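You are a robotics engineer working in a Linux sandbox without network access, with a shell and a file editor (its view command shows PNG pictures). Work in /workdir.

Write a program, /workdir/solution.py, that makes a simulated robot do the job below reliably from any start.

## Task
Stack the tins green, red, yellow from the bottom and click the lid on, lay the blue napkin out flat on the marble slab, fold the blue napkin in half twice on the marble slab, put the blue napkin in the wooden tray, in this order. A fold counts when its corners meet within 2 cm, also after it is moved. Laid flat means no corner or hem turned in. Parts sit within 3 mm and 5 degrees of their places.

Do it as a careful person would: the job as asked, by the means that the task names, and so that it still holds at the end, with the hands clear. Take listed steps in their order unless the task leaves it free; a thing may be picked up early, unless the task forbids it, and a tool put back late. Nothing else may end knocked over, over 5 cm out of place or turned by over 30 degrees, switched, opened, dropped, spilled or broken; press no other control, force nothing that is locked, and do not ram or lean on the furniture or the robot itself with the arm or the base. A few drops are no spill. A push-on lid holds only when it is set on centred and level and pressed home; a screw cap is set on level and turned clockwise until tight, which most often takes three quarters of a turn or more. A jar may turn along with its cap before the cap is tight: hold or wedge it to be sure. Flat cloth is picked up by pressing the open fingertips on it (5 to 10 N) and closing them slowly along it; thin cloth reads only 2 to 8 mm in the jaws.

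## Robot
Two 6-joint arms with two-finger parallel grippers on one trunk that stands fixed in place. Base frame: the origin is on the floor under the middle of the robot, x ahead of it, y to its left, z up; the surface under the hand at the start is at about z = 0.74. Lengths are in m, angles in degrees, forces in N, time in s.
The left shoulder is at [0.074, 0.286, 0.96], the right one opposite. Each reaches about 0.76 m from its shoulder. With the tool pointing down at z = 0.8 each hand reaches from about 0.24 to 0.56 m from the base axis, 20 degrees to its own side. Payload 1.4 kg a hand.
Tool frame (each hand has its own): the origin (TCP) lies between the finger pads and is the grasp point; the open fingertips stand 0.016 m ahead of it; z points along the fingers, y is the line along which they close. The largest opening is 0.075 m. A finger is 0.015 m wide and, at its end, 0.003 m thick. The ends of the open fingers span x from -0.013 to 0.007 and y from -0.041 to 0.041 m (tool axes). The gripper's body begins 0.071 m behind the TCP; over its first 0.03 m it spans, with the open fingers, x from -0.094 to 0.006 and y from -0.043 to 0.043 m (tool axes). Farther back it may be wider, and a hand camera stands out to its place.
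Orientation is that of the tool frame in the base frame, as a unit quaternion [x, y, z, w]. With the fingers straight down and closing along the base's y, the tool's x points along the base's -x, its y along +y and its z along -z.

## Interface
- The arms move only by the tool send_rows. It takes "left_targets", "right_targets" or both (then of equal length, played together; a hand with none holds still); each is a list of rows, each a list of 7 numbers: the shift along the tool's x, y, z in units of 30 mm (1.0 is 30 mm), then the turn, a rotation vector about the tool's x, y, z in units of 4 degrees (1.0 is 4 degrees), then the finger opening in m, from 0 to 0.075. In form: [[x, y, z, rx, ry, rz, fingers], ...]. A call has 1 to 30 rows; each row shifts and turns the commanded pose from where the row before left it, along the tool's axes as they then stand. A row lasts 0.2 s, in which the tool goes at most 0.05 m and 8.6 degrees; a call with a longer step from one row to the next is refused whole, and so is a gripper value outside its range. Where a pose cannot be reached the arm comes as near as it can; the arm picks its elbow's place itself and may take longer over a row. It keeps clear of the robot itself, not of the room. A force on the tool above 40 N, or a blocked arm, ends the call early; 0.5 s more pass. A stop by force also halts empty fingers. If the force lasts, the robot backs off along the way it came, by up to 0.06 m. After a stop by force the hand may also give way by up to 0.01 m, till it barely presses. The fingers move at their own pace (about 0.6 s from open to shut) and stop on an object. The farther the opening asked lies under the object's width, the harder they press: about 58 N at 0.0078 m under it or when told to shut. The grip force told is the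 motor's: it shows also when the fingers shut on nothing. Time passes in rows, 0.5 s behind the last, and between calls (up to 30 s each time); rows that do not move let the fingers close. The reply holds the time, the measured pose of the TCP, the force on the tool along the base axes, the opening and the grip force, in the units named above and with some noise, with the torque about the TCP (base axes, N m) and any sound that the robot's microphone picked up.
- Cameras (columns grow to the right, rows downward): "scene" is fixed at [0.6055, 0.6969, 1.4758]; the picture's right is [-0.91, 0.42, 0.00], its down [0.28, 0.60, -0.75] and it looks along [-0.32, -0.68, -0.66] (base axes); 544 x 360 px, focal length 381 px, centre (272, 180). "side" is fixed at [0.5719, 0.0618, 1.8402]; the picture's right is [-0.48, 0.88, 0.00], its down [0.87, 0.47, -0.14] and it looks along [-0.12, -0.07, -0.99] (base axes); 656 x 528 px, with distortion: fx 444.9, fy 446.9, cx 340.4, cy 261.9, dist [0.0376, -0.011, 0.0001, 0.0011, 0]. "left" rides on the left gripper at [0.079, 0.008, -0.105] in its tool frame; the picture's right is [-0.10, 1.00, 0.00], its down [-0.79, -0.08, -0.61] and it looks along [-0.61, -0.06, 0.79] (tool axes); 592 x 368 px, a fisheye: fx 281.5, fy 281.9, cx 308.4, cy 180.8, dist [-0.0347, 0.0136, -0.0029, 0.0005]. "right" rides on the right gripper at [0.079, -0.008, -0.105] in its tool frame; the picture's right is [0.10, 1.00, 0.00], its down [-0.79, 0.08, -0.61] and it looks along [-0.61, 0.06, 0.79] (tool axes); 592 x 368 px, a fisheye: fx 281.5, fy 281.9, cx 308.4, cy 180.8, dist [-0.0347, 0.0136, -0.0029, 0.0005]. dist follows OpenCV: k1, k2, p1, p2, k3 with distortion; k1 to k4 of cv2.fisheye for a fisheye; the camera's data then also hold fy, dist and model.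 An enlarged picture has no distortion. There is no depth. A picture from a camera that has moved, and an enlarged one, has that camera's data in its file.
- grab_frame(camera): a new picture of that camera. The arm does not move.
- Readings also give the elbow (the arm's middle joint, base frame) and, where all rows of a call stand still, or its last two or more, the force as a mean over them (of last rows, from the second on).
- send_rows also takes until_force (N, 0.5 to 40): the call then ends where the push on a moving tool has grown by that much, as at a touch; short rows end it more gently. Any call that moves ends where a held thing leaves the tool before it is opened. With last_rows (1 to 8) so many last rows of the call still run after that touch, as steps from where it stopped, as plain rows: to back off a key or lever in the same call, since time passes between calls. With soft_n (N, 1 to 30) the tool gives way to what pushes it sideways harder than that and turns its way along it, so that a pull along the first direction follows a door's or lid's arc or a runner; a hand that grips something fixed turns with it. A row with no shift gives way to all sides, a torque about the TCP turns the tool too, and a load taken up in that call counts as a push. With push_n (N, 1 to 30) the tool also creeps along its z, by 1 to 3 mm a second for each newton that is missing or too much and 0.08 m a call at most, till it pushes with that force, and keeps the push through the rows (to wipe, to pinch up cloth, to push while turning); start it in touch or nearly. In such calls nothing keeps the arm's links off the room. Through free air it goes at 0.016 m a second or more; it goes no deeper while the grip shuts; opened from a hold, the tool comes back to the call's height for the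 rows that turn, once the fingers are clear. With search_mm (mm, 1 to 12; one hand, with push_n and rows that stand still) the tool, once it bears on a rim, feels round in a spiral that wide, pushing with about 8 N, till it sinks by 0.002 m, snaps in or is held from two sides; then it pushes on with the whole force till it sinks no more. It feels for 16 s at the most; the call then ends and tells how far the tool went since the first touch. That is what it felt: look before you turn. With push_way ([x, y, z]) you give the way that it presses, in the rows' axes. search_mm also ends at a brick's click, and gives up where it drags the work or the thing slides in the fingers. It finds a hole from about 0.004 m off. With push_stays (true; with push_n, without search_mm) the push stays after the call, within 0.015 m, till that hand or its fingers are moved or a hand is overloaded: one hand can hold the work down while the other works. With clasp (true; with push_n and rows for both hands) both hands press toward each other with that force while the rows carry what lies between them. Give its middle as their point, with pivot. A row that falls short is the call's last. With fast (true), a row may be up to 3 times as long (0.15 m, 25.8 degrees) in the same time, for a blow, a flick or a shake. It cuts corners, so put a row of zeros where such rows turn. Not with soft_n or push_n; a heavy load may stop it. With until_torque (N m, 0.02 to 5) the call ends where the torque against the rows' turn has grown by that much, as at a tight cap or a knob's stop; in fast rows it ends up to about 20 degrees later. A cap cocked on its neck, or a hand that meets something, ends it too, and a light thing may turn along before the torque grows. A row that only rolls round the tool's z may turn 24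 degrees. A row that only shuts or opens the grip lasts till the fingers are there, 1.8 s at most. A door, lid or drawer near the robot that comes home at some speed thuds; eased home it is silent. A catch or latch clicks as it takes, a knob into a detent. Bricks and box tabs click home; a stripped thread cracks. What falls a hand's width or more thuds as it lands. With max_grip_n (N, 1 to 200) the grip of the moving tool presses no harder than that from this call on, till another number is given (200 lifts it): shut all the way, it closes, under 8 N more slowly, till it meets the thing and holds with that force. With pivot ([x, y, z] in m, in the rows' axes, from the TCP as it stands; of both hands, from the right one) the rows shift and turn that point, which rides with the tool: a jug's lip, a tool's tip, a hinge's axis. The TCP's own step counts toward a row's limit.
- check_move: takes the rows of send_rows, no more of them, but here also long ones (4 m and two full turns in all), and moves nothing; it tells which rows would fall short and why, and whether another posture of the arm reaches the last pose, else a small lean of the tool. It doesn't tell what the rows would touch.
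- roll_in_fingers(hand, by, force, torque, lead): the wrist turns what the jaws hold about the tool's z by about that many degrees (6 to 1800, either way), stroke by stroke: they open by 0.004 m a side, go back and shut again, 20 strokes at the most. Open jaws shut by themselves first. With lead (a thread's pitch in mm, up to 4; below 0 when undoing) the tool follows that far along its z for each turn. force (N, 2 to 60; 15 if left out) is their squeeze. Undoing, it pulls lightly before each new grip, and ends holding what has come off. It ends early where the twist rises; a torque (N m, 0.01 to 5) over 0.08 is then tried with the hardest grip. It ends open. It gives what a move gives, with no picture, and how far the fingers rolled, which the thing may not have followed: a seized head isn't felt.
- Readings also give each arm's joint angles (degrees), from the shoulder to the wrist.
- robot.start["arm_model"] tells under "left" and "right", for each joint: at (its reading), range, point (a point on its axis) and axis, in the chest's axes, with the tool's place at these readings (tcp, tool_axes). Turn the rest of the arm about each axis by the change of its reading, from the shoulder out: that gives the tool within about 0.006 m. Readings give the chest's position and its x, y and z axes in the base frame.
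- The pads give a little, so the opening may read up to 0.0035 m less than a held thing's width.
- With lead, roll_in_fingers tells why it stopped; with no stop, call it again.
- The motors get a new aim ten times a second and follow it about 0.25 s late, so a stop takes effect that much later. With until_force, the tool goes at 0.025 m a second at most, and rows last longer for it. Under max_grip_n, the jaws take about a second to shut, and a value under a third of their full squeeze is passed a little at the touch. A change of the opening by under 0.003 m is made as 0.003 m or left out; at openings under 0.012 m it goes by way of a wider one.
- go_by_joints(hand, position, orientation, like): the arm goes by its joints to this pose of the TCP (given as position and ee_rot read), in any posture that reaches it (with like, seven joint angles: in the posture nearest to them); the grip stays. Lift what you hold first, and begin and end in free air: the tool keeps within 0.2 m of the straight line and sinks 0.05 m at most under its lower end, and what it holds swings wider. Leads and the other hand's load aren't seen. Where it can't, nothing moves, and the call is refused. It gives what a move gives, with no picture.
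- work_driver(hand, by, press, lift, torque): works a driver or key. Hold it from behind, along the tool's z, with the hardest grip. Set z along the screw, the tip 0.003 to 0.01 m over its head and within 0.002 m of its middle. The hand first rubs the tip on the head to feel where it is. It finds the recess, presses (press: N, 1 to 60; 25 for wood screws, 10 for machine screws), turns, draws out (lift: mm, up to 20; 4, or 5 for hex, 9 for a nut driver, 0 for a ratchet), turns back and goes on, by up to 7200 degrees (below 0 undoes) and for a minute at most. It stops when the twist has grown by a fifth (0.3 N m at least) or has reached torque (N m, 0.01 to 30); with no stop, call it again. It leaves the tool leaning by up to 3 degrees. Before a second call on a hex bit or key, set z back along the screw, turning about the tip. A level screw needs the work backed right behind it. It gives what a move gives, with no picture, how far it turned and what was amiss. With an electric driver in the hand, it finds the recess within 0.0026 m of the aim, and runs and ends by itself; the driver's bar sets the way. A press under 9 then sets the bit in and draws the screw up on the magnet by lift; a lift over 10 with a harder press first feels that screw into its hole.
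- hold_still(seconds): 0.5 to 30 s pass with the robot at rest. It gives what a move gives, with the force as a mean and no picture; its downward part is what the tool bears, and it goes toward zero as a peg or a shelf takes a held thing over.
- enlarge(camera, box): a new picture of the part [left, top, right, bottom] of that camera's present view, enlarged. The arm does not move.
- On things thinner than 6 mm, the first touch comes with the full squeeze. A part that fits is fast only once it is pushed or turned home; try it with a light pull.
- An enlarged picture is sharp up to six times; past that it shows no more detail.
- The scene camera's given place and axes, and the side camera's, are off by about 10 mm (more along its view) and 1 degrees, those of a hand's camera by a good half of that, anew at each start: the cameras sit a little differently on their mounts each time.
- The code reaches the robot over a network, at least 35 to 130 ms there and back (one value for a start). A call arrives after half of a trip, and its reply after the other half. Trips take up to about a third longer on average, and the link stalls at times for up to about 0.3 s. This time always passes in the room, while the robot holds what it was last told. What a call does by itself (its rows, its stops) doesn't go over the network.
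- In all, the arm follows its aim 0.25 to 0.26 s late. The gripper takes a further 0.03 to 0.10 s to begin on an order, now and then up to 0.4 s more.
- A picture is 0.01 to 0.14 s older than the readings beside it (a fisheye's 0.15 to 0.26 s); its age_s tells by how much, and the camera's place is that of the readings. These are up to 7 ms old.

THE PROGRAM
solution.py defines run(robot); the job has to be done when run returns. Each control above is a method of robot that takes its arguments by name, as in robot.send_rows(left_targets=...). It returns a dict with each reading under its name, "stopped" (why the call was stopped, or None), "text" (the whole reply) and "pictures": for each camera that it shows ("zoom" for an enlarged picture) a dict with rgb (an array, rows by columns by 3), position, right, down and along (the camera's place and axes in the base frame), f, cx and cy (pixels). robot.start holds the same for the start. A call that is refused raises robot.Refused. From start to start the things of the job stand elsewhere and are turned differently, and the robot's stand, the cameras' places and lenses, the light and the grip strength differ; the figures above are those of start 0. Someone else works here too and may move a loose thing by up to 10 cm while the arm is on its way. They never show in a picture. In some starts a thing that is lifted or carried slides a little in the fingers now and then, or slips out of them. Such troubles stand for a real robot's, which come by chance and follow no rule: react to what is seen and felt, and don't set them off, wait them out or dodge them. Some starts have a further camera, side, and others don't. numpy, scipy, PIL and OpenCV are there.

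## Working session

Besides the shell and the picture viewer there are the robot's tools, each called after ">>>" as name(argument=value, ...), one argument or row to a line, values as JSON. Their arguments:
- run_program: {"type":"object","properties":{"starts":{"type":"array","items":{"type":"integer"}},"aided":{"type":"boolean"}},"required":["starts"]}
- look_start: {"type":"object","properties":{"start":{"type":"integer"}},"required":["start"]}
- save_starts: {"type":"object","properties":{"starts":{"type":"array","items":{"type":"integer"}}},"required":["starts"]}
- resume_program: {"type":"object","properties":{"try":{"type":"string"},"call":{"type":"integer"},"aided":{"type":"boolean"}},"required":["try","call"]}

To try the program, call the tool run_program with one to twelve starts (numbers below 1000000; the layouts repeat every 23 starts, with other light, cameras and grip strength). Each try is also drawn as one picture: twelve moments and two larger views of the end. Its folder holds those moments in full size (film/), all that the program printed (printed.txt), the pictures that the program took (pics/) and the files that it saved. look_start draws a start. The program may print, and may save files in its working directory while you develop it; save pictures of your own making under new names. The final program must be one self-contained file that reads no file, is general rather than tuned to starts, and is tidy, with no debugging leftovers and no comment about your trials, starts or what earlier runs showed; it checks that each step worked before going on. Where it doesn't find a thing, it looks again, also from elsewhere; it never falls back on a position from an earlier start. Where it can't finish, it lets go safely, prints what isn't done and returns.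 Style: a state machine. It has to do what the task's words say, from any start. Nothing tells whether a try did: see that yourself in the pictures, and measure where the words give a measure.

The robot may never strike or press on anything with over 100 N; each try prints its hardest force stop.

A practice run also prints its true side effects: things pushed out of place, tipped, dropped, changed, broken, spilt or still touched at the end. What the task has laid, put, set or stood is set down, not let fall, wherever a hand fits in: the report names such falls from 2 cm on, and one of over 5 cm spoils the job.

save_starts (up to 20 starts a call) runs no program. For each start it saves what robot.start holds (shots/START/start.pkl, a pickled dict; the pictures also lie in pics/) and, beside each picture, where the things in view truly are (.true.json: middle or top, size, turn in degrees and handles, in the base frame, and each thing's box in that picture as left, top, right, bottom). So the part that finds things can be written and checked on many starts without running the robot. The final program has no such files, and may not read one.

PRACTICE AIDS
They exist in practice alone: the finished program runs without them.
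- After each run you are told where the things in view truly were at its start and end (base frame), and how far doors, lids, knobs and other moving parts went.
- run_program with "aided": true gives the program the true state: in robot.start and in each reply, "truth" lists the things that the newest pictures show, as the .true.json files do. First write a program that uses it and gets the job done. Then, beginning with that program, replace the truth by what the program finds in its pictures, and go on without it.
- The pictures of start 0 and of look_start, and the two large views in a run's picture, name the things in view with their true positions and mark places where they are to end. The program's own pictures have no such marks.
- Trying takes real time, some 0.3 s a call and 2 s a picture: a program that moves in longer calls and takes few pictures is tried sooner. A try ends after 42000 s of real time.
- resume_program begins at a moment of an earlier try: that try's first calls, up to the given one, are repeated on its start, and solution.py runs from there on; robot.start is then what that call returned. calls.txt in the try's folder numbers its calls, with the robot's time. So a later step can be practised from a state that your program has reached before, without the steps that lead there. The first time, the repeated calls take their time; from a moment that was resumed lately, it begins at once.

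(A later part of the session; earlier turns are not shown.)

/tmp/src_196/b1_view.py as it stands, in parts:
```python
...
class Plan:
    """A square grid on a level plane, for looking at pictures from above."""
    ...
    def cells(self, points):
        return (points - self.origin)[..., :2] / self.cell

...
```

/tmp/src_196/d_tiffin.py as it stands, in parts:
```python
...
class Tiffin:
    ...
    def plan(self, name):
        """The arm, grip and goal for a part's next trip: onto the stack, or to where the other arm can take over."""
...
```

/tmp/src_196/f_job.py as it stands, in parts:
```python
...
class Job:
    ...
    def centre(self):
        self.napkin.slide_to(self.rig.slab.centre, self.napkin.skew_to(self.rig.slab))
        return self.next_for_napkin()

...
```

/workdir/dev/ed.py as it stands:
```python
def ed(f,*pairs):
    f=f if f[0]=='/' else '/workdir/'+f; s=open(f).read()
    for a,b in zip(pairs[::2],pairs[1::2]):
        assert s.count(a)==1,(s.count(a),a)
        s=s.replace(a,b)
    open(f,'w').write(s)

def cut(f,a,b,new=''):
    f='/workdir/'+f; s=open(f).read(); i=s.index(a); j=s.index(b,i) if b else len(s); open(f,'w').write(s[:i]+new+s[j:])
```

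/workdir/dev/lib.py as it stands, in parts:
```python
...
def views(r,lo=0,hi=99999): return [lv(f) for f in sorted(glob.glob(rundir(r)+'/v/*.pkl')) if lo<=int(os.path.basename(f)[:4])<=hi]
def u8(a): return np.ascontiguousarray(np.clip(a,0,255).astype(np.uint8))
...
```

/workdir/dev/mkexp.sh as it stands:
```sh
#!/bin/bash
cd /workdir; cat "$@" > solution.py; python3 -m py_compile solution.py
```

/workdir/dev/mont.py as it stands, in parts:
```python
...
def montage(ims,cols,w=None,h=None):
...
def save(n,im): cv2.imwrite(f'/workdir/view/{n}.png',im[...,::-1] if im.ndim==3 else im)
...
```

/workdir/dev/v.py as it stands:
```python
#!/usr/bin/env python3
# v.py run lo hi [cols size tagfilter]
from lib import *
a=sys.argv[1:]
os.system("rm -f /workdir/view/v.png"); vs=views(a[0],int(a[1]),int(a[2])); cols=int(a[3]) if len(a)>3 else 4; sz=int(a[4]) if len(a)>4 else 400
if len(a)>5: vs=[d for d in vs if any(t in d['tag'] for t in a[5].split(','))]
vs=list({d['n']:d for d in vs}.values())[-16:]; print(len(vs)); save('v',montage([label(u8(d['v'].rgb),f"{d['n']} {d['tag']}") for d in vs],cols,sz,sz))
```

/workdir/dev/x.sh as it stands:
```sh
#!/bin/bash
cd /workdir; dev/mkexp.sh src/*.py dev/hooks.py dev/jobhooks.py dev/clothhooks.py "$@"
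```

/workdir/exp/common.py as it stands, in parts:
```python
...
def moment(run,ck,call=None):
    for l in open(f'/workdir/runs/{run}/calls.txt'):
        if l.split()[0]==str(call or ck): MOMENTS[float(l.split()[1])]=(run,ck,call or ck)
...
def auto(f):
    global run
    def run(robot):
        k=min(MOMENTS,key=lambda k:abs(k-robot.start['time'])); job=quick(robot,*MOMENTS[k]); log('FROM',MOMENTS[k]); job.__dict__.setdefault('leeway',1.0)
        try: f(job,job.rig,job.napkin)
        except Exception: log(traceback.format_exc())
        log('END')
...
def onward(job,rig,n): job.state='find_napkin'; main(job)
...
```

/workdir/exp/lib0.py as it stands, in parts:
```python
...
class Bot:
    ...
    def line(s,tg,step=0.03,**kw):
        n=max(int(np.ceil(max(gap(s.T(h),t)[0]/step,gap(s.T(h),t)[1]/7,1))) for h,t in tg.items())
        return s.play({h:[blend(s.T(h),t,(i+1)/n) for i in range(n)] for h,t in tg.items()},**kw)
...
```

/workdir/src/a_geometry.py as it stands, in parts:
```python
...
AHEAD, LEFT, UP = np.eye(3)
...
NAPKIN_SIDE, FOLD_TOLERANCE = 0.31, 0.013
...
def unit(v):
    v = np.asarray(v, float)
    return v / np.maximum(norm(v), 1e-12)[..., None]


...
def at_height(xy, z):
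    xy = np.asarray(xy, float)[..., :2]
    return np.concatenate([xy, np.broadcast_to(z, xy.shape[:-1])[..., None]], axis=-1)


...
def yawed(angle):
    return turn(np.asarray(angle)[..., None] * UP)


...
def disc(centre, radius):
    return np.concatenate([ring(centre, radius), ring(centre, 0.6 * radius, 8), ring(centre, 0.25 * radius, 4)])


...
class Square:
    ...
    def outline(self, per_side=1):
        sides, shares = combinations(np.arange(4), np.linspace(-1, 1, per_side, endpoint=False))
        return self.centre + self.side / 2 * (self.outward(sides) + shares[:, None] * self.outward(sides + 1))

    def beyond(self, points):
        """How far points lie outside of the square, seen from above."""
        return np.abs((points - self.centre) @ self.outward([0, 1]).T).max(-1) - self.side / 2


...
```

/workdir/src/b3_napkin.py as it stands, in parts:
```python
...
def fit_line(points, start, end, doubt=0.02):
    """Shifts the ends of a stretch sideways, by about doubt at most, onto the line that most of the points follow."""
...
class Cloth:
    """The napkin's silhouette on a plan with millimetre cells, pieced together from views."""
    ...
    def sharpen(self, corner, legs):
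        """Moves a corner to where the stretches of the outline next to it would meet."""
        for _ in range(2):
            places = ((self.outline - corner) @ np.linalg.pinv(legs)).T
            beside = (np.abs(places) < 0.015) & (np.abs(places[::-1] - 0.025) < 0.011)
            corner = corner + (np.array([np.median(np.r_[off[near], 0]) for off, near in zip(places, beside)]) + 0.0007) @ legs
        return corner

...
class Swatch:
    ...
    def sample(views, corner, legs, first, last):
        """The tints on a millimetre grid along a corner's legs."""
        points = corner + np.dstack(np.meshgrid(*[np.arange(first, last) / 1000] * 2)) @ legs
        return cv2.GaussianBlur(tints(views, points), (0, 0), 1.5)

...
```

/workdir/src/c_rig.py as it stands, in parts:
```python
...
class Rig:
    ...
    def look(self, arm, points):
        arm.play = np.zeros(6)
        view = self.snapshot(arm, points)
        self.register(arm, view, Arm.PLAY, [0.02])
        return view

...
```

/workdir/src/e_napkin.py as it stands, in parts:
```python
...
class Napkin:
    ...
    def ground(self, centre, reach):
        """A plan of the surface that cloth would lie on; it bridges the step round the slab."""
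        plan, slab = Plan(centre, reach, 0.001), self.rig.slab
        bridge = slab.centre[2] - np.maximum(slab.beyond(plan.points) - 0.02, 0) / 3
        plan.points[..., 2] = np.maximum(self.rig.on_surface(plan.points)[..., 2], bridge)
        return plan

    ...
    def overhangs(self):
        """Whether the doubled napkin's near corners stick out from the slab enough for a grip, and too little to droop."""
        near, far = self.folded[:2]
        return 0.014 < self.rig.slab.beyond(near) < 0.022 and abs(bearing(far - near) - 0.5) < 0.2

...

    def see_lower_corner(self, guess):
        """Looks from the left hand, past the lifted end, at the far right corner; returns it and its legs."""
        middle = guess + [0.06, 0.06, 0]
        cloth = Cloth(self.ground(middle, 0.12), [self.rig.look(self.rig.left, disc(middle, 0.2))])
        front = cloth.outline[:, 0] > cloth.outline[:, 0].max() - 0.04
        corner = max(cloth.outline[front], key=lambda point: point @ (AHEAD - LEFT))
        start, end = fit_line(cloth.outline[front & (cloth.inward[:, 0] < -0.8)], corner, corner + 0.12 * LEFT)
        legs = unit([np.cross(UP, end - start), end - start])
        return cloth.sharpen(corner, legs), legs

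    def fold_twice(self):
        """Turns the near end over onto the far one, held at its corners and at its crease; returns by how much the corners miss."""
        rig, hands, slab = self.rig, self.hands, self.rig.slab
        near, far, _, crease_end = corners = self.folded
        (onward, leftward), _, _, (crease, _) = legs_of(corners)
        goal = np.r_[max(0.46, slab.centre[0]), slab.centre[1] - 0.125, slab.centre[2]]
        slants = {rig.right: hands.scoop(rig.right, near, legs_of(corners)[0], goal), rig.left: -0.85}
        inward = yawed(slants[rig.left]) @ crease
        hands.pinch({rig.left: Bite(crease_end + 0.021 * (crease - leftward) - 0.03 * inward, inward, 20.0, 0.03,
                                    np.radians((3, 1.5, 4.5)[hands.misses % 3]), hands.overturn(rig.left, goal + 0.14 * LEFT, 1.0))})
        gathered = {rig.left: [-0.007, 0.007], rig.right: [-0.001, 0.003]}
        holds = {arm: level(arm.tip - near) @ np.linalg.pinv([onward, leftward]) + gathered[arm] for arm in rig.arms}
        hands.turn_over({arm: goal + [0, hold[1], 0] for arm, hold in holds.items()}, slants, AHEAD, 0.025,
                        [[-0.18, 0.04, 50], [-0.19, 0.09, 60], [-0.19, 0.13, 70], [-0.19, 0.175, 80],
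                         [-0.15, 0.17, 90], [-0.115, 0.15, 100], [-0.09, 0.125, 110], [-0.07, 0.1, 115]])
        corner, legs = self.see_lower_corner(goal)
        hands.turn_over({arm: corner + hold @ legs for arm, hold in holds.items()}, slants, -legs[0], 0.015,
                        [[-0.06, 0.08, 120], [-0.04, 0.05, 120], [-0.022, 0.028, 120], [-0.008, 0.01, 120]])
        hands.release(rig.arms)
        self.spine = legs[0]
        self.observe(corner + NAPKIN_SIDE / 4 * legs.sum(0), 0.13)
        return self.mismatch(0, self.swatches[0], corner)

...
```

```bash
cd /workdir && cat dev/hooks.py dev/jobhooks.py dev/clothhooks.py exp/common.py exp/k.py dev/lib.py
```

```text
# ================================================================ DEV HOOKS
import pickle, time, os, traceback, copy
np.set_printoptions(precision=4, suppress=True, linewidth=180)
_lf = open('log.txt', 'a') if '/runs/' in os.getcwd() else None
class Spy:
    def __init__(s, robot, n=0):
        s._r=robot; s.n=n; s.start=robot.start; s.Refused=robot.Refused; s.truth={}; s.t=robot.start.get('time',0); s.see(robot.start); s.t0=time.time(); print(time.strftime('%H:%M:%S'),file=_lf)
    def see(s,r):
        for t in r.get('truth') or []: s.truth[t['name']]=t
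        s.t=r.get('time',s.t); s.last=r
    def __getattr__(s, name):
        f=getattr(s._r,name)
        def call(**k):
            s.n+=1
            try: r=f(**k)
            except s.Refused as e: log('  REFUSED',name,e); raise
            s.see(r)
            extra=[l for l in r['text'].splitlines() if not l.startswith(('time','left_','right_','chest','taken','stops so far')) and 'f, cx' not in l and 'joints allow' not in l]
            if extra or r['stopped']: log('  REPLY',name,r['stopped'],extra,r.get('left_joint angles'),r.get('right_joint angles'))
            return r
        return call
SPY=None; SHOTS=[]
def log(*a): print(f'[{SPY.n} {SPY.t:.0f}s {time.time()-SPY.t0:.0f}r]' if SPY else '',*a,file=_lf,flush=True)
def keep(view,tag='',**k):
    v=copy.copy(view); v.rgb=view.rgb.clip(0,255).astype(np.uint8)
    os.makedirs('v',exist_ok=True); pickle.dump(dict(view=v.__dict__,tag=tag,n=SPY.n,truth=copy.deepcopy(SPY.truth),**k),open(f'v/{SPY.n:04d}.pkl','wb'))
def _wrap(cls,name,after):
    f=getattr(cls,name)
    def g(self,*a,**k):
        r=f(self,*a,**k); after(self,r,*a,**k); return r
    setattr(cls,name,g)
_keep=lambda rig,v,arm,*a,**k: keep(v,arm.name,hand=arm.pose,opening=arm.opening,slab=rig.slab.__dict__)
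_wrap(Rig,'snapshot',_keep); _wrap(Rig,'look',_keep)
_FIX={}
def fixed(cam,c,r,tag=''):
    if cam not in _FIX: _FIX[cam]=View(SPY.grab_frame(camera=cam)['pictures'][cam])
    v=_FIX[cam]; px=v.project(np.array(c)+r*np.r_[np.eye(3),-np.eye(3)])
    box=np.clip(np.r_[px.min(0),px.max(0)],0,np.r_[v.size,v.size]).round().astype(int).tolist()
    try: keep(View(SPY.enlarge(camera=cam,box=box)['pictures']['zoom']),cam+' '+str(tag))
    except SPY.Refused as e: log('refused',e)
def tru(n): return [t for k,t in SPY.truth.items() if n in k][0]
def rel(a,b):
    try: return ((np.array(tru(a)['centre'])-tru(b)['centre'])*1e3).round(1),tru(a)['tilt']
    except Exception: return ''
def _cg(t,v): h=t.held; log('  grip',t.load,(t.grip[:3,3]*1e3).round(1),'tilt',np.degrees(h[:2,2]).round(1),'open',t.carrier.opening)
_wrap(Tiffin,'check_grip',_cg)
_wrap(Tiffin,'plan',lambda t,r,n:log('PLAN',n,r[0].name,r[2]))
_wrap(Tiffin,'aim_at_stack',lambda t,r:log('  aimed',rel(t.load,t.stack[-1]),((t.held[:3,3]-t.places[t.stack[-1]])*1e3).round(1)))
_wrap(Tiffin,'refind',lambda t,r,a,n:log('  refind',n,r[:3,3],np.degrees(r[:2,2]).round(1)))
Job.report=lambda j,e:log('SETBACK',j.state,repr(e),[f.name for f in traceback.extract_tb(e.__traceback__) if f.name!='g'][1:])
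def checkpoint(job):
    r=job.rig.robot; job.rig.robot=None; os.makedirs('ck',exist_ok=True)
    class P(pickle.Pickler):
        def persistent_id(s,o): return o.__name__ if isinstance(o,type) and globals().get(o.__name__) is o and o.__module__==Job.__module__ else None
    with open(f'ck/{SPY.n:04d}.pkl','wb') as f: P(f).dump((job,SPY.truth))
    job.rig.robot=r
def restore(robot,run,n):
    global SPY
    class U(pickle.Unpickler):
        def persistent_load(s,name): return globals()[name]
    job,truth=U(open(f'/workdir/runs/{run}/ck/{n:04d}.pkl','rb')).load()
    SPY=job.rig.robot=Spy(robot,n); SPY.truth={**truth,**SPY.truth}
    return job
_wrap(Job,'step',lambda j,r:(log('STATE ->',j.state),checkpoint(j)))
RESUME=None
def main(job): job.run()
def run(robot):
    global SPY
    if RESUME: job=restore(robot,*RESUME)
    else: SPY=Spy(robot); job=Job(SPY)
    try: main(job)
    except Exception: log(traceback.format_exc())
    log('END')
def quick(robot,run,n,base=0):
    job=restore(robot,run,n); SPY.n=base
    job.__dict__.setdefault('layings',1); job.__dict__.setdefault('draws',0); job.__dict__.setdefault('pulls',0); job.__dict__.setdefault('remedies',0); job.napkin.__dict__.pop('lane',None); job.rig.__dict__.setdefault('tray',getattr(job.napkin,'tray',None)); job.folds=job.folds or 0; job.napkin.__dict__.setdefault('spine',heading(2.6)); job.napkin.hands.misses=0; JOB[0]=job
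    for a in job.rig.arms: a.read(robot.start); a.aim=a.angles; a.jaw=a.opening if a.opening>0.008 else 0.0; job.rig.relax(a)
    return job
def nap(tag=''):
    t=tru('blue napkin'); c=np.array(t['own_corners']); log('NAP',tag,(c*1e3).round().astype(int).tolist(),'open',t['lies_open'],'top',t['top_z'],'jaws',[round(SPY.last[h+'_opening']*1e3,1) for h in HANDS if h+'_opening' in SPY.last]); return c
def desc(p): return f"yaw {np.degrees(bearing(-(turn_onto(p[:3, 2], -UP) @ p[:3, 0]))):.0f} z {p[:3,2].round(2)}"
def close_up(rig,arm,r=0.06): rig.snapshot(arm,ring(arm.tip,r))
def script(f,*ck):
    global run
    def run(robot):
        job=quick(robot,*ck)
        try: f(job,job.rig,ClothHands(job.rig))
        except Exception: log(traceback.format_exc())
        log('END')
LASTN={}
def _ci(c,r,plan,views): LASTN['views']=list(views)
_wrap(Cloth,'__init__',_ci)
def _dump():
    os.makedirs('n',exist_ok=True); pickle.dump(LASTN['d'],open(f"n/{LASTN['d']['n']:04d}.pkl",'wb'))
def _obs(n,r,centre,*a):
    c=n.cloth; im=np.zeros(c.plan.points.shape,np.uint8)
    for v in LASTN['views'][::-1]:
        s=v.shows(c.plan.points); im[s]=v.sample(c.plan.points).clip(0,255)[s]
    t=SPY.truth.get('blue napkin'); sl=n.rig.slab; tc=None
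    if t: tc=sl.centre+(np.array(t['own_corners'])-SPY.truth['marble slab']['top'])@yawed(sl.yaw).T
    who=[f.name for f in traceback.extract_stack() if f.name not in('g','_obs')][-1]
    LASTN['d']=dict(n=SPY.n,who=who,im=cv2.imencode('.png',im)[1],centre=c.plan.points.mean((0,1)),c=c.centre,outline=c.outline,hem=c.near_hem(),true=tc,open=t and t['lies_open'],bites=[],slab=sl.__dict__); _dump()
    log('  seen',who,len(LASTN['views']),'share',round(c.share,2),'hem',norm(np.diff(c.near_hem(),axis=0)).round(3),'open',t and t['lies_open'])
_wrap(Napkin,'observe',_obs)
_pinch=ClothHands.pinch
def _pn(h,bites,*a):
    if 'd' in LASTN: LASTN['d']['bites']+=[(b.edge,b.inward) for b in bites.values()]; _dump()
    try: _pinch(h,bites,*a)
    finally: log('  drawn',[(a.name,round(a.opening*1e3,1),mm(a.tip-b.middle),desc(a.pose)) for a,b in bites.items()])
ClothHands.pinch=_pn
_gather=ClothHands.gather
def _gn(h,bites,*a):
    try: _gather(h,bites,*a)
    finally: log('  drawn',[(a.name,round(a.opening*1e3,1),mm(a.tip-b.middle),desc(a.pose)) for a,b in bites.items()])
ClothHands.gather=_gn
FILM=False
_follow=Rig.follow
def _fo(rig,routes,pace=0.03):
    r=np.array(list(routes.values())[0])
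    if FILM and traceback.extract_stack()[-2].name=='carry' and r[:,2,3].max()>1.0:
        j=r[:,2,3].argmax()+1; _follow(rig,{a:q[:j] for a,q in routes.items()},pace)
        fixed('scene',np.mean([a.tip for a in routes],0)-0.16*UP,0.21,'hang'); routes={a:q[j:] for a,q in routes.items()}
    _follow(rig,routes,pace)
Rig.follow=_fo
Cloth.__getstate__=lambda c:{**c.__dict__,'views':[]}
Plan.__getstate__=lambda p:{**p.__dict__,'points':p.points.astype(np.float32)}
def _shape(j,r,*a):
    c=j.napkin.cloth
    try:
        co=c.corners; sides=np.roll(co,-1,0)-co; m=lambda x:(np.array(x)*1e3).round().astype(int).tolist()
        s=['sides',m(norm(sides)),'cg',m(c.gaps(co)),'eg',m(c.gaps((co+np.linspace(0.1,.9,12)[:,None,None]*sides).reshape(-1,3)).max())]
        if 'blue napkin' in SPY.truth: tc=np.array(tru('blue napkin')['own_corners']); s+=['true',m(norm(np.roll(tc,-1,0)-tc)),m(norm(tc[:2]-tc[2:])),tru('blue napkin')['lies_open']]
        log('  SHAPE',j.state,'->',r,*s)
        if j.folds and 'blue napkin' in SPY.truth: nap()
    except Exception as e: log('  SHAPE',e)
_wrap(Job,'next_for_napkin',_shape)
def _sw(s,r,views,guess,legs):
    e=''
    if 'blue napkin' in SPY.truth: c=truec(JOB[0].rig); d=c-r[0]; e=mm(d[norm(d)<0.06])
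    log('  swatch','shift',mm(r[0]-guess)[:2],'fit',round(r[1],2),'true-found',e)
_wrap(Swatch,'find',_sw)
JOB=[None]
_step=Job.step
def _st(j): JOB[0]=j; _step(j)
Job.step=_st
LIMIT=2400
def _lim(j,r):
    if time.time()-SPY.t0>LIMIT and not j.folds: raise TimeoutError('dev limit')
_wrap(Job,'step',_lim)
mm=lambda x:(np.clip(x,-9.999,9.999)*1e3).round().astype(int).tolist()
def runno(): return int(os.getcwd().split('/runs/')[1][:3])
def truec(rig):
    sl=rig.slab; return sl.centre+(np.array(tru('blue napkin')['own_corners'])-SPY.truth['marble slab']['top'])@yawed(sl.yaw).T
def spread4(tag=''):
    if 'blue napkin' not in SPY.truth: return
    c=np.array(tru('blue napkin')['own_corners']); d=cdist(c,c)[np.triu_indices(4,1)]; log('SPREAD',tag,mm(d[d<0.15]),mm(c-[0,0,0.75]),'top',mm(tru('blue napkin')['top_z']-0.75))
MOMENTS={}
def moment(run,ck,call=None):
    for l in open(f'/workdir/runs/{run}/calls.txt'):
        if l.split()[0]==str(call or ck): MOMENTS[float(l.split()[1])]=(run,ck,call or ck)
def moment2(run,ck,run2,call):
    for l in open(f'/workdir/runs/{run2}/calls.txt'):
        if l.split()[0]==str(call): MOMENTS[float(l.split()[1])]=(run,ck,call)
def auto(f):
    global run
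    def run(robot):
        k=min(MOMENTS,key=lambda k:abs(k-robot.start['time'])); job=quick(robot,*MOMENTS[k]); log('FROM',MOMENTS[k]); job.__dict__.setdefault('leeway',1.0)
        try: f(job,job.rig,job.napkin)
        except Exception: log(traceback.format_exc())
        log('END')
STOP=(); ONCE=True; MAXV=3
def main(job):
    while job.state!='done' and job.visits[job.state]<MAXV and job.state not in STOP:
        s=job.state; job.visits[s]+=1; job.step()
        if s in('fold_once','fold_twice','line_up','put_away'):
            fixed('scene',job.napkin.cloth.centre,0.14 if s=='fold_once' else 0.1,s); spread4(s)
            if ONCE and (s=='put_away' and job.state!='find_napkin' or not job.folds and job.state!='find_napkin'): break
def onward(job,rig,n): job.state='find_napkin'; main(job)
def relc(rig,tag,ref=2):
    c=truec(rig); d=cdist(c,c).max(); log('REL',tag,mm(c-at_height(c[ref],rig.slab.centre[2])),'max3',mm(d),'max2',mm(cdist(c[:,:2],c[:,:2]).max()),'ref',mm(c[ref,:2]),'top',mm(tru('blue napkin')['top_z']-0.75))
_rel=ClothHands.release
def _rel2(h,arms): arms=list(arms); log('  release at',[round(a.opening*1e3,1) for a in arms]); _rel(h,arms)
ClothHands.release=_rel2
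def rec(tag,rig,**k):
    if 'blue napkin' in SPY.truth: pickle.dump(dict(tag=tag,n=SPY.n,true=truec(rig),top=tru('blue napkin')['top_z'],tips={a.name:a.pose for a in rig.arms},jaws={a.name:a.opening for a in rig.arms},**k),open('rec.pkl','ab'))
def _around(name):
    f=getattr(Napkin,name)
    def g(n):
        rec('before '+name,n.rig,est=n.cloth.corners); r=f(n); rec('after '+name,n.rig,est=n.cloth.corners,box=n.cloth.box,r=r); log('  RESULT',name,r and np.round(r*1e3)); return r
    setattr(Napkin,name,g)
for _n in('fold_once','fold_twice','line_up','put_away'): _around(_n)
_wrap(Napkin,'worst_flaw',lambda n,r:log('  flaw',mm(r[0]-n.cloth.centre)[:2],r[1].round(1)[:2],mm(r[2])))
JAM=0.0075; PP=dict(slant=0.85,a=0.021,b=0.021,d=0.03,bite=0.0115,x=0.46,z=0.01,w=0.028)
_wrap(Rig,'set_jaws',lambda rig,r,o:max(o.values())==0 and JOB[0].napkin.hands.holders and log('  shut',[round(a.opening*1e3,1) for a in o]))
_wrap(ClothHands,'pinch',lambda h,*a:rec('pinched',h.rig)); _wrap(ClothHands,'gather',lambda h,*a:rec('pinched',h.rig))
_wrap(Swatch,'find',lambda s,r,views,guess,legs,*a:rec('find',JOB[0].rig,guess=guess,legs=legs,tints=s.tints,found=r,est=JOB[0].napkin.cloth.corners))
_ns=nearest_stripe
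def nearest_stripe(views,point,across):
    r=_ns(views,point,across); log('  stripe','left' if point[1]>JOB[0].napkin.cloth.centre[1] else 'right',round(r@across*1e3,1)); return r
def stat(n,tag):
    if 'blue napkin' not in SPY.truth: return
    rig=n.rig; c=truec(rig); c=c[cdist(n.cloth.corners,c).argmin(1)]; e=n.cloth.corners; LASTN['order']=cdist(e,truec(rig)).argmin(1)
    log('NOTE',tag,'sides',mm(norm(level(np.roll(c,-1,0)-c))),mm(norm(np.roll(e,-1,0)-e)),'diag',mm(norm(level(c[2:]-c[:2]))),mm(norm(e[2:]-e[:2])),'z',mm(c[:,2]-rig.slab.centre[2]),'top',mm(tru('blue napkin')['top_z']-0.75),'open',tru('blue napkin')['lies_open'],'share',round(n.cloth.share,3),'at',mm(e.mean(0)-rig.slab.centre)[:2],round(np.degrees(n.skew_to(rig.slab))))
_f1=Napkin.fold_once
def _fold1(n):
    stat(n,'flat'); r=_f1(n)
    if 'blue napkin' in SPY.truth: c=truec(n.rig)[LASTN['order']]; e=n.cloth.corners; log('NOTE result left',mm(c[2]-c[3]),'right',mm(c[1]-c[0]),'top',mm(tru('blue napkin')['top_z']-0.75),'est',mm(r),'sides',mm(norm(np.roll(e,-1,0)-e)))
    return r
Napkin.fold_once=_fold1
_wrap(Napkin,'smooth',lambda n,r:stat(n,'smoothed'))
_wrap(Napkin,'take_middle_line',lambda n,r,*_:[close_up(n.rig,a,0.05) for a in n.rig.arms])
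def _sc(h,r,arm,corner,*a):
    if 'blue napkin' in SPY.truth: log('NOTE in hand',mm(h.rig.slab.beyond(corner)),mm(sorted(apply(inverse(arm.pose),truec(h.rig)),key=norm)[:2]),arm.opening,mm(arm.tip-corner))
    close_up(h.rig,arm)
_wrap(ClothHands,'scoop',_sc)
def _lo(n,r,goal):
    if 'blue napkin' in SPY.truth: log('NOTE lower',mm(r[0]-goal),mm(sorted(truec(n.rig)-r[0],key=norm)[:2]),np.degrees(bearing(r[1])).round())
    fixed('scene',r[0]+[-0.1,0.07,0.05],0.14,'hang')
_wrap(Napkin,'see_lower_corner',_lo)
def _so(n,r):
    if 'blue napkin' in SPY.truth: slab=n.rig.slab; near,far=n.folded[:2]; c=np.array(sorted(truec(n.rig),key=lambda p:norm(p-near))[:2]); log('NOTE overhang est',mm(slab.beyond(near)),round(bearing(far-near),2),'true',mm(slab.beyond(c)),'z',mm(c[:,2]-slab.centre[2]))
_wrap(Napkin,'slide_out',_so)
moment('218_start53',667)
STOP=('draw_out','lay_flat','fetch'); FOLD_TOLERANCE=0.025; MAXV=5
def f(job,rig,n):
    for s in n.swatches: s.tints=s.tints[15:,15:]
    job.visits.clear(); n.observe(n.cloth.centre); n.look_closer(rig.right,n.folded[0]); log('NOTE',mm(rig.slab.beyond(n.folded[0]))); job.state='fold_twice'; main(job)
auto(f)
import sys,glob,pickle,os
sys.path.insert(0,'/workdir/dev')
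from mont import *
for _f in sorted(glob.glob('/workdir/src/*.py')): exec(compile(open(_f).read(),_f,'exec'))
np.set_printoptions(precision=4, suppress=True, linewidth=180)
def lv(f):
    d=pickle.load(open(f,'rb')); v=View.__new__(View); v.__dict__=d['view']; v.rgb=v.rgb.astype(np.float32); d['v']=v; v.__dict__.setdefault('glare',225)
    if 'slab' in d: d['slab']=Square(**d['slab'])
    return d
def rundir(r): return sorted(glob.glob(f'/workdir/runs/{r}')+glob.glob(f'/workdir/runs/{r}_*'))[0]
def views(r,lo=0,hi=99999): return [lv(f) for f in sorted(glob.glob(rundir(r)+'/v/*.pkl')) if lo<=int(os.path.basename(f)[:4])<=hi]
def u8(a): return np.ascontiguousarray(np.clip(a,0,255).astype(np.uint8))
def ck(run,n=None):
    class U(pickle.Unpickler):
        def persistent_load(s,name): return globals()[name]
    fs=sorted(glob.glob(rundir(run)+'/ck/*.pkl'))
    return U(open(fs[-1] if n is None else f'{rundir(run)}/ck/{n:04d}.pkl','rb')).load()
import json
def things(s): 
    T={}
    for f in glob.glob(f'/workdir/shots/{s}/pics/*.true.json'): T.update({t['name']:t for t in json.load(open(f))['things']})
    return T
class FakeRobot:
    def __init__(s,n): s.start=load(n)
def fake(n):
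    rig=Rig(FakeRobot(n)); T=things(n); rig.slab=Square(np.array(T['marble slab']['top']),0.0,SLAB_SIDE)
    g=np.array(T['green tiffin tin']['centre']); rig.posts['lid']=(at_height(g,0.871),0.045); rig.posts['knob']=(at_height(g,0.888),0.013)
    return rig,T
```

```bash
cd /workdir/dev && grep -l "NOTE lower\|  lower" ../runs/*/log.txt | tail -30; cat > t_low.py <<'E'
from lib import *
mm=lambda x:(np.array(x)*1e3).round().astype(int).tolist()
ims=[]
for r,k in(('219',701),('217',667),('196',429),('193',429)):
    d=views(r,k,k)[0]; v=d['v']; sl=d['slab']; T=d['truth']
    tc=sl.centre+(np.array(T['blue napkin']['own_corners'])-T['marble slab']['top'])@yawed(sl.yaw).T
    low=tc[np.argsort(tc[:,2])[:2]]; c=Cloth(Plan(at_height(low[0]+[0.0,0.06,0],sl.centre[2]),0.13,0.001),[v])
    im=u8(v.sample(c.plan.points)); im=cv2.resize(im,None,fx=3,fy=3)
    P=lambda p:tuple((c.plan.cells(p)*3+1).astype(int).tolist())
    for p in c.outline: cv2.circle(im,P(p),1,(255,255,0),-1)
    for p in low: cv2.circle(im,P(p),4,(0,255,0),-1)
    front = c.outline[:, 0] > c.outline[:, 0].max() - 0.04
    corner = max(c.outline[front], key=lambda point: point @ (AHEAD - LEFT))
    start, end = fit_line(c.outline[front & (c.inward[:, 0] < -0.8)], corner, corner + 0.12 * LEFT)
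    legs = unit([np.cross(UP, end - start), end - start])
    a=c.sharpen(corner,legs)
    pl=(c.outline-start)@legs.T
    tips=[c.outline[np.argmin(pl@[w,1])] for w in(1,2,3,4)]
    cv2.line(im,P(start),P(end),(255,0,0),1)
    print(r,'z',mm(low[:,2]-sl.centre[2]),'sharpen',mm(low-a),'tips',[mm(low.mean(0)-t)[:2] for t in tips]); ims.append(im)
save('v',montage(ims,2,783,783))
E
python3 t_low.py
```

```text
../runs/014_start7/log.txt
../runs/182_start15/log.txt
../runs/183_start15/log.txt
../runs/190_start15/log.txt
../runs/192_start15/log.txt
../runs/193_start15/log.txt
../runs/196_start15/log.txt
../runs/198_start15/log.txt
../runs/217_start53/log.txt
../runs/219_start53/log.txt
219 z [3, 4] sharpen [[2, 26, 3], [-2, 25, 4]] tips [[9, 21], [-1, 6], [-1, 6], [-1, 6]]
217 z [3, 3] sharpen [[8, 25, 3], [1, 23, 3]] tips [[15, 21], [0, 6], [0, 6], [-1, 3]]
196 z [1, 1] sharpen [[3, 11, 1], [-1, 5, 1]] tips [[3, 2], [3, 2], [1, -4], [1, -4]]
193 z [1, 1] sharpen [[1, 9, 1], [-3, 3, 1]] tips [[1, 0], [1, 0], [-2, -9], [-2, -9]]
```

View /workdir/view/v.png

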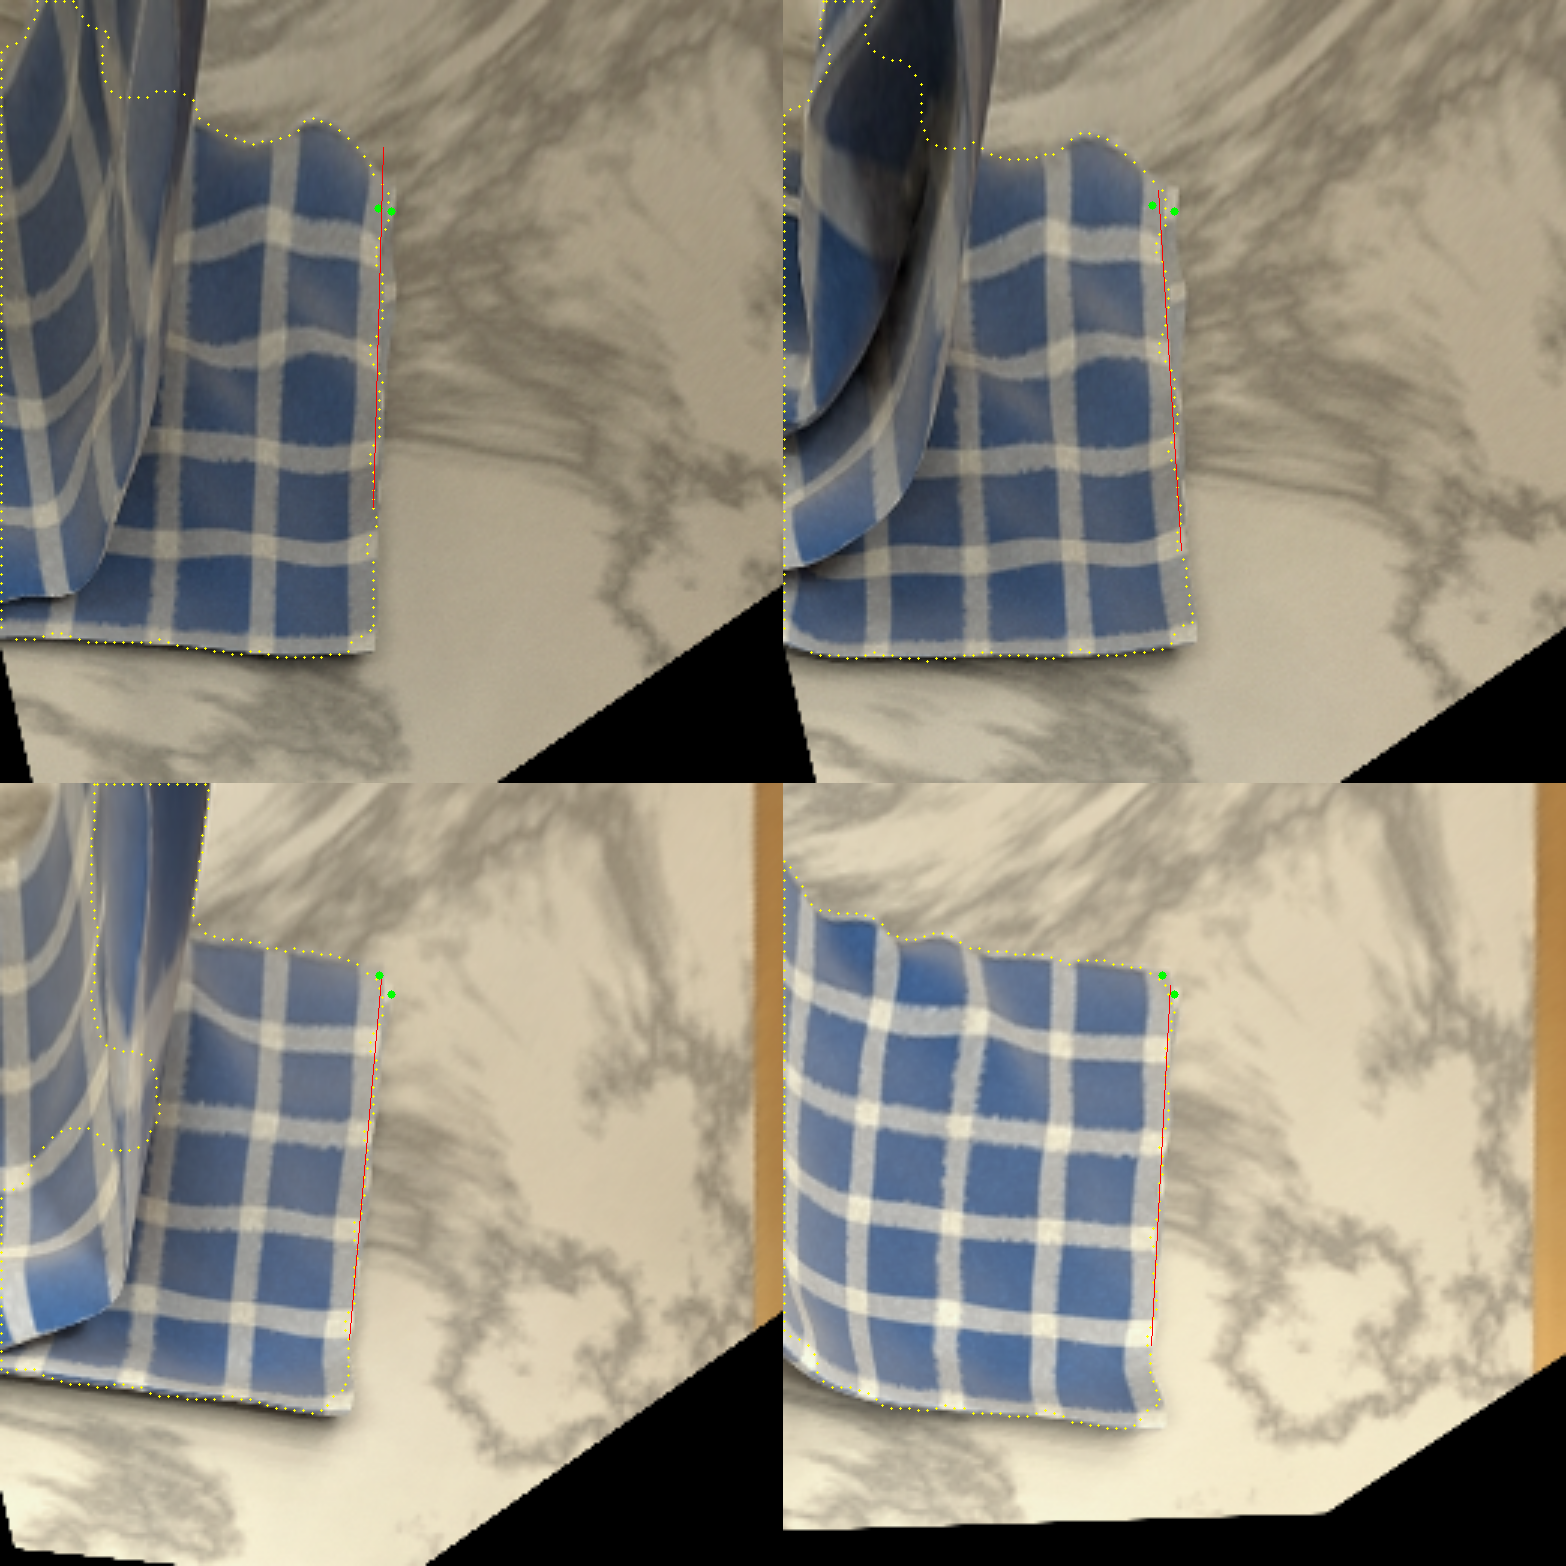

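```bash
cd /workdir/dev && python3 - <<'E'
from ed import *
cut('src/e_napkin.py','    def see_lower_corner','    def fold_twice','''    def see_lower_corner(self, guess):
        """Looks from the left hand, past the lifted end, at the far end; returns its right corner and that corner's legs.

        Waves in the right hem mislead so low a view, so the corner is measured off from the crease.
        """
        middle = guess + [0.06, 0.08, 0]
        cloth = Cloth(self.ground(middle, 0.14), [self.rig.look(self.rig.left, disc(middle, 0.2))])
        front = cloth.outline[:, 0] > cloth.outline[:, 0].max() - 0.04
        corner = max(cloth.outline[front], key=lambda point: point @ (AHEAD - LEFT))
        start, end = fit_line(cloth.outline[front & (cloth.inward[:, 0] < -0.8)], corner, corner + 0.12 * LEFT)
        legs = unit([np.cross(UP, end - start), end - start])
        back, leftward = legs @ (cloth.outline - start).T
        tip, crease = leftward[np.argmin(2.5 * back + leftward)], leftward[back < 0.02].max()
        return start + np.clip(crease - 0.148, tip - 0.006, tip + 0.015) * legs[1], legs

''')
ed('src/e_napkin.py','return 0.014 < self.rig.slab.beyond(near) < 0.022','return 0.0125 < self.rig.slab.beyond(near) < 0.022')
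E
sed -i "s|    cv2.line(im,P(start)|    back,lw=pl.T; tip,cr=lw[np.argmin(2.5*back+lw)],lw[back<0.02].max(); print('new',mm(low.mean(0)-(start+np.clip(cr-0.148,tip-0.006,tip+0.015)*legs[1])),mm(cr-tip))\n&|" t_low.py; python3 t_low.py; sed -n '/def see_lower_corner/,/def fold_twice/p' ../src/e_napkin.py | head -30; cat l.sh q.sh
```

```text
new [1, -2, 3] 156
219 z [3, 4] sharpen [[2, 26, 3], [-2, 25, 4]] tips [[9, 21], [-1, 6], [-1, 6], [-1, 6]]
new [1, 1, 3] 153
217 z [3, 3] sharpen [[8, 25, 3], [1, 23, 3]] tips [[15, 21], [0, 6], [0, 6], [-1, 3]]
new [1, 2, 1] 140
196 z [1, 1] sharpen [[3, 11, 1], [-1, 5, 1]] tips [[3, 2], [3, 2], [1, -4], [1, -4]]
new [-1, -1, 1] 149
193 z [1, 1] sharpen [[1, 9, 1], [-3, 3, 1]] tips [[1, 0], [1, 0], [-2, -9], [-2, -9]]
    def see_lower_corner(self, guess):
        """Looks from the left hand, past the lifted end, at the far end; returns its right corner and that corner's legs.

        Waves in the right hem mislead so low a view, so the corner is measured off from the crease.
        """
        middle = guess + [0.06, 0.08, 0]
        cloth = Cloth(self.ground(middle, 0.14), [self.rig.look(self.rig.left, disc(middle, 0.2))])
        front = cloth.outline[:, 0] > cloth.outline[:, 0].max() - 0.04
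        corner = max(cloth.outline[front], key=lambda point: point @ (AHEAD - LEFT))
        start, end = fit_line(cloth.outline[front & (cloth.inward[:, 0] < -0.8)], corner, corner + 0.12 * LEFT)
        legs = unit([np.cross(UP, end - start), end - start])
        back, leftward = legs @ (cloth.outline - start).T
        tip, crease = leftward[np.argmin(2.5 * back + leftward)], leftward[back < 0.02].max()
        return start + np.clip(crease - 0.148, tip - 0.006, tip + 0.015) * legs[1], legs

    def fold_twice(self):
#!/bin/bash
grep -h -v -E "NAP|SHAPE|FROM|^[0-9:]*$" /workdir/runs/$1*/log.txt | cut -c1-${3:-190} | head -${2:-24}
#!/bin/bash
for r in "$@"; do echo == $r; cat /workdir/runs/${r}_*/log.txt | grep  "drawn\|REL\|Error\|Setback\|SETBACK\|force\|NOTE" | cut -d']' -f2- | cut -c1-200; done; date
```

```bash
cd /workdir && cat > exp/k.py <<'E'
moment('212_start53',525)
STOP=('draw_out','lay_flat','fetch'); FOLD_TOLERANCE=0.025; MAXV=5
def f(job,rig,n):
    job.visits.clear(); job.pulls=4; onward(job,rig,n)
auto(f)
E
dev/x.sh exp/common.py exp/k.py; ls runs/212_start53/ck; grep -E "^ *525 " runs/212_start53/calls.txt
```

```text
0525.pkl
525 851.3 s enlarge
```

>>> resume_program(
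  try="212_start53",
  call=525,
  aided=true,
)

```text
start 53: the program ran to its end; ended at 1166 s after 217 calls; force stops 0; side effects: none; picture: runs/220_start53/film.png
truly, at the start (base frame, m): green tiffin tin middle [0.336, 0.523, 0.763], turned 39.0 degrees; red tiffin tin middle [0.386, 0.044, 0.763], turned -122.0 degrees; yellow tiffin tin middle [0.346, 0.654, 0.763], turned -77.0 degrees; tiffin lid middle [0.442, -0.085, 0.754], turned 172.0 degrees; blue napkin middle [0.638, 0.003, 0.763], its own corners [[0.634, 0.024, 0.741], [0.712, -0.054, 0.741], [0.673, 0.046, 0.741], [0.528, 0.056, 0.742]], 17% lying open; marble slab top [0.46, 0.29, 0.75], turned -90.0 degrees; lunch tray top [0.53, 0.602, 0.745], turned -90.0 degrees; wooden tray middle [0.53, 0.602, 0.751], turned -90.0 degrees
truly, at the end (base frame, m): green tiffin tin middle [0.337, 0.524, 0.763], turned 39.0 degrees; red tiffin tin middle [0.337, 0.525, 0.803], turned -51.0 degrees; yellow tiffin tin middle [0.337, 0.525, 0.843], turned -74.0 degrees; tiffin lid middle [0.337, 0.525, 0.874], turned -116.0 degrees; blue napkin middle [0.526, 0.607, 0.748], its own corners [[0.455, 0.528, 0.748], [0.45, 0.531, 0.749], [0.458, 0.526, 0.759], [0.465, 0.54, 0.755]], 26% lying open; marble slab top [0.46, 0.29, 0.75], turned -90.0 degrees; lunch tray top [0.53, 0.602, 0.745], turned -90.0 degrees
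```

```bash
cd /workdir && dev/l.sh 220 70 220 | grep -v "  seen"
```

```text
[531 858s 6r] STATE -> fold_once
[531 858s 6r] NOTE flat sides [305, 312, 312, 312] [307, 312, 317, 317] diag [434, 443] [438, 447] z [7, 1, 1, 1] top 10 open 0.97 share 1.04 at [-17, -27] 1
[531 858s 6r]   stripe left 1.5
[531 858s 6r]   stripe right -2.0
[544 878s 36r]   stripe left -10.0
[546 879s 41r]   stripe right -2.0
[553 885s 68r]   stripe left 1.0
[555 886s 75r]   stripe right -0.5
[557 894s 122r]   shut [1.8, 1.8]
[557 894s 122r]   drawn [('left', 1.8, [-10, 5, 2], 'yaw -90 z [ 0.    0.39 -0.92]'), ('right', 1.8, [-3, 3, 3], 'yaw 90 z [-0.    0.49 -0.87]')]
[565 908s 198r]   release at [1.8, 2.0]
[581 931s 227r]   swatch shift [-2, 0] fit 0.91 true-found [[-2, 0, -1], [-4, 4, -1]]
[585 936s 231r]   swatch shift [1, -1] fit 0.91 true-found [[-6, 6, 7], [-2, 2, 9]]
[585 936s 231r]   RESULT fold_once 2.0
[585 936s 231r] NOTE result left [4, -4, 2] right [2, -4, 0] top 15 est 2 sides [157, 312, 153, 317]
[585 936s 231r] STATE -> slide_out
[587 936s 232r] SPREAD fold_once [6, 4] [[465, 427, 9], [469, 423, 11], [473, 110, 1], [471, 114, 1]] top 15
[605 965s 301r] NOTE overhang est 10 0.81 true [11, 7] z [-1, 0]
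[605 965s 301r] STATE -> slide_out
[627 997s 356r] NOTE overhang est -6 0.65 true [-6, -9] z [1, 1]
[627 997s 356r] STATE -> slide_out
[653 1035s 418r] NOTE overhang est 18 0.53 true [16, 14] z [-5, -4]
[653 1035s 418r] STATE -> fold_twice
[664 1058s 460r]   shut [1.5]
[664 1058s 460r] NOTE in hand 18 [[-3, -1, -5], [-5, -1, -9]] 0.0015 [4, 16, 6]
[673 1070s 511r]   drawn [('left', 2.0, [22, -10, 2], 'yaw -107 z [ 0.07 -0.03 -1.  ]')]
[676 1076s 543r] NOTE lower [9, 24, 0] [[-2, 3, 9], [3, 8, 7]] [-178.   92.]
[678 1080s 560r]   release at [2.0, 1.5]
[694 1102s 596r]   swatch shift [-12, 18] fit 0.88 true-found [[3, -12, 0], [-1, -16, 1], [6, -9, 13], [-2, 2, 10]]
[694 1102s 596r]   RESULT fold_twice 22.0
[698 1107s 600r] STATE -> line_up
[699 1107s 601r] SPREAD fold_twice [6, 14, 18, 16, 20, 14] [[472, 193, 2], [468, 189, 3], [475, 196, 15], [467, 207, 12]] top 19
[716 1131s 669r]   RESULT line_up None
[716 1131s 669r] STATE -> put_away
[717 1131s 669r] SPREAD line_up [5, 14, 18, 16, 20, 14] [[455, 280, 2], [451, 283, 3], [459, 275, 15], [469, 284, 12]] top 19
[725 1142s 701r]   drawn [('left', 2.7, [5, -19, 3], 'yaw 2 z [ 0.4  -0.13 -0.91]')]
[727 1149s 752r]   release at [2.7]
[737 1161s 769r]   swatch shift [13, 16] fit 0.85 true-found [[-8, -12, -4], [-13, -9, -3], [-5, -14, 7], [2, 0, 3]]
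[737 1161s 769r]   RESULT put_away 20.0
[741 1165s 773r] STATE -> finish
[742 1165s 773r] SPREAD put_away [6, 12, 17, 14, 18, 16] [[455, 528, -2], [450, 531, -1], [458, 526, 9], [465, 540, 5]] top 15
[742 1165s 773r] END
```

```bash
cd /workdir/dev && ls ../runs/220*/v | tr '\n' ' '; python3 v.py 220 664 699 3 520
```

```text
0531.pkl 0544.pkl 0546.pkl 0553.pkl 0555.pkl 0559.pkl 0561.pkl 0573.pkl 0577.pkl 0581.pkl 0585.pkl 0587.pkl 0599.pkl 0605.pkl 0621.pkl 0627.pkl 0643.pkl 0647.pkl 0653.pkl 0666.pkl 0676.pkl 0677.pkl 0686.pkl 0690.pkl 0694.pkl 0698.pkl 0699.pkl 0712.pkl 0716.pkl 0717.pkl 0733.pkl 0737.pkl 0741.pkl 0742.pkl 8
```

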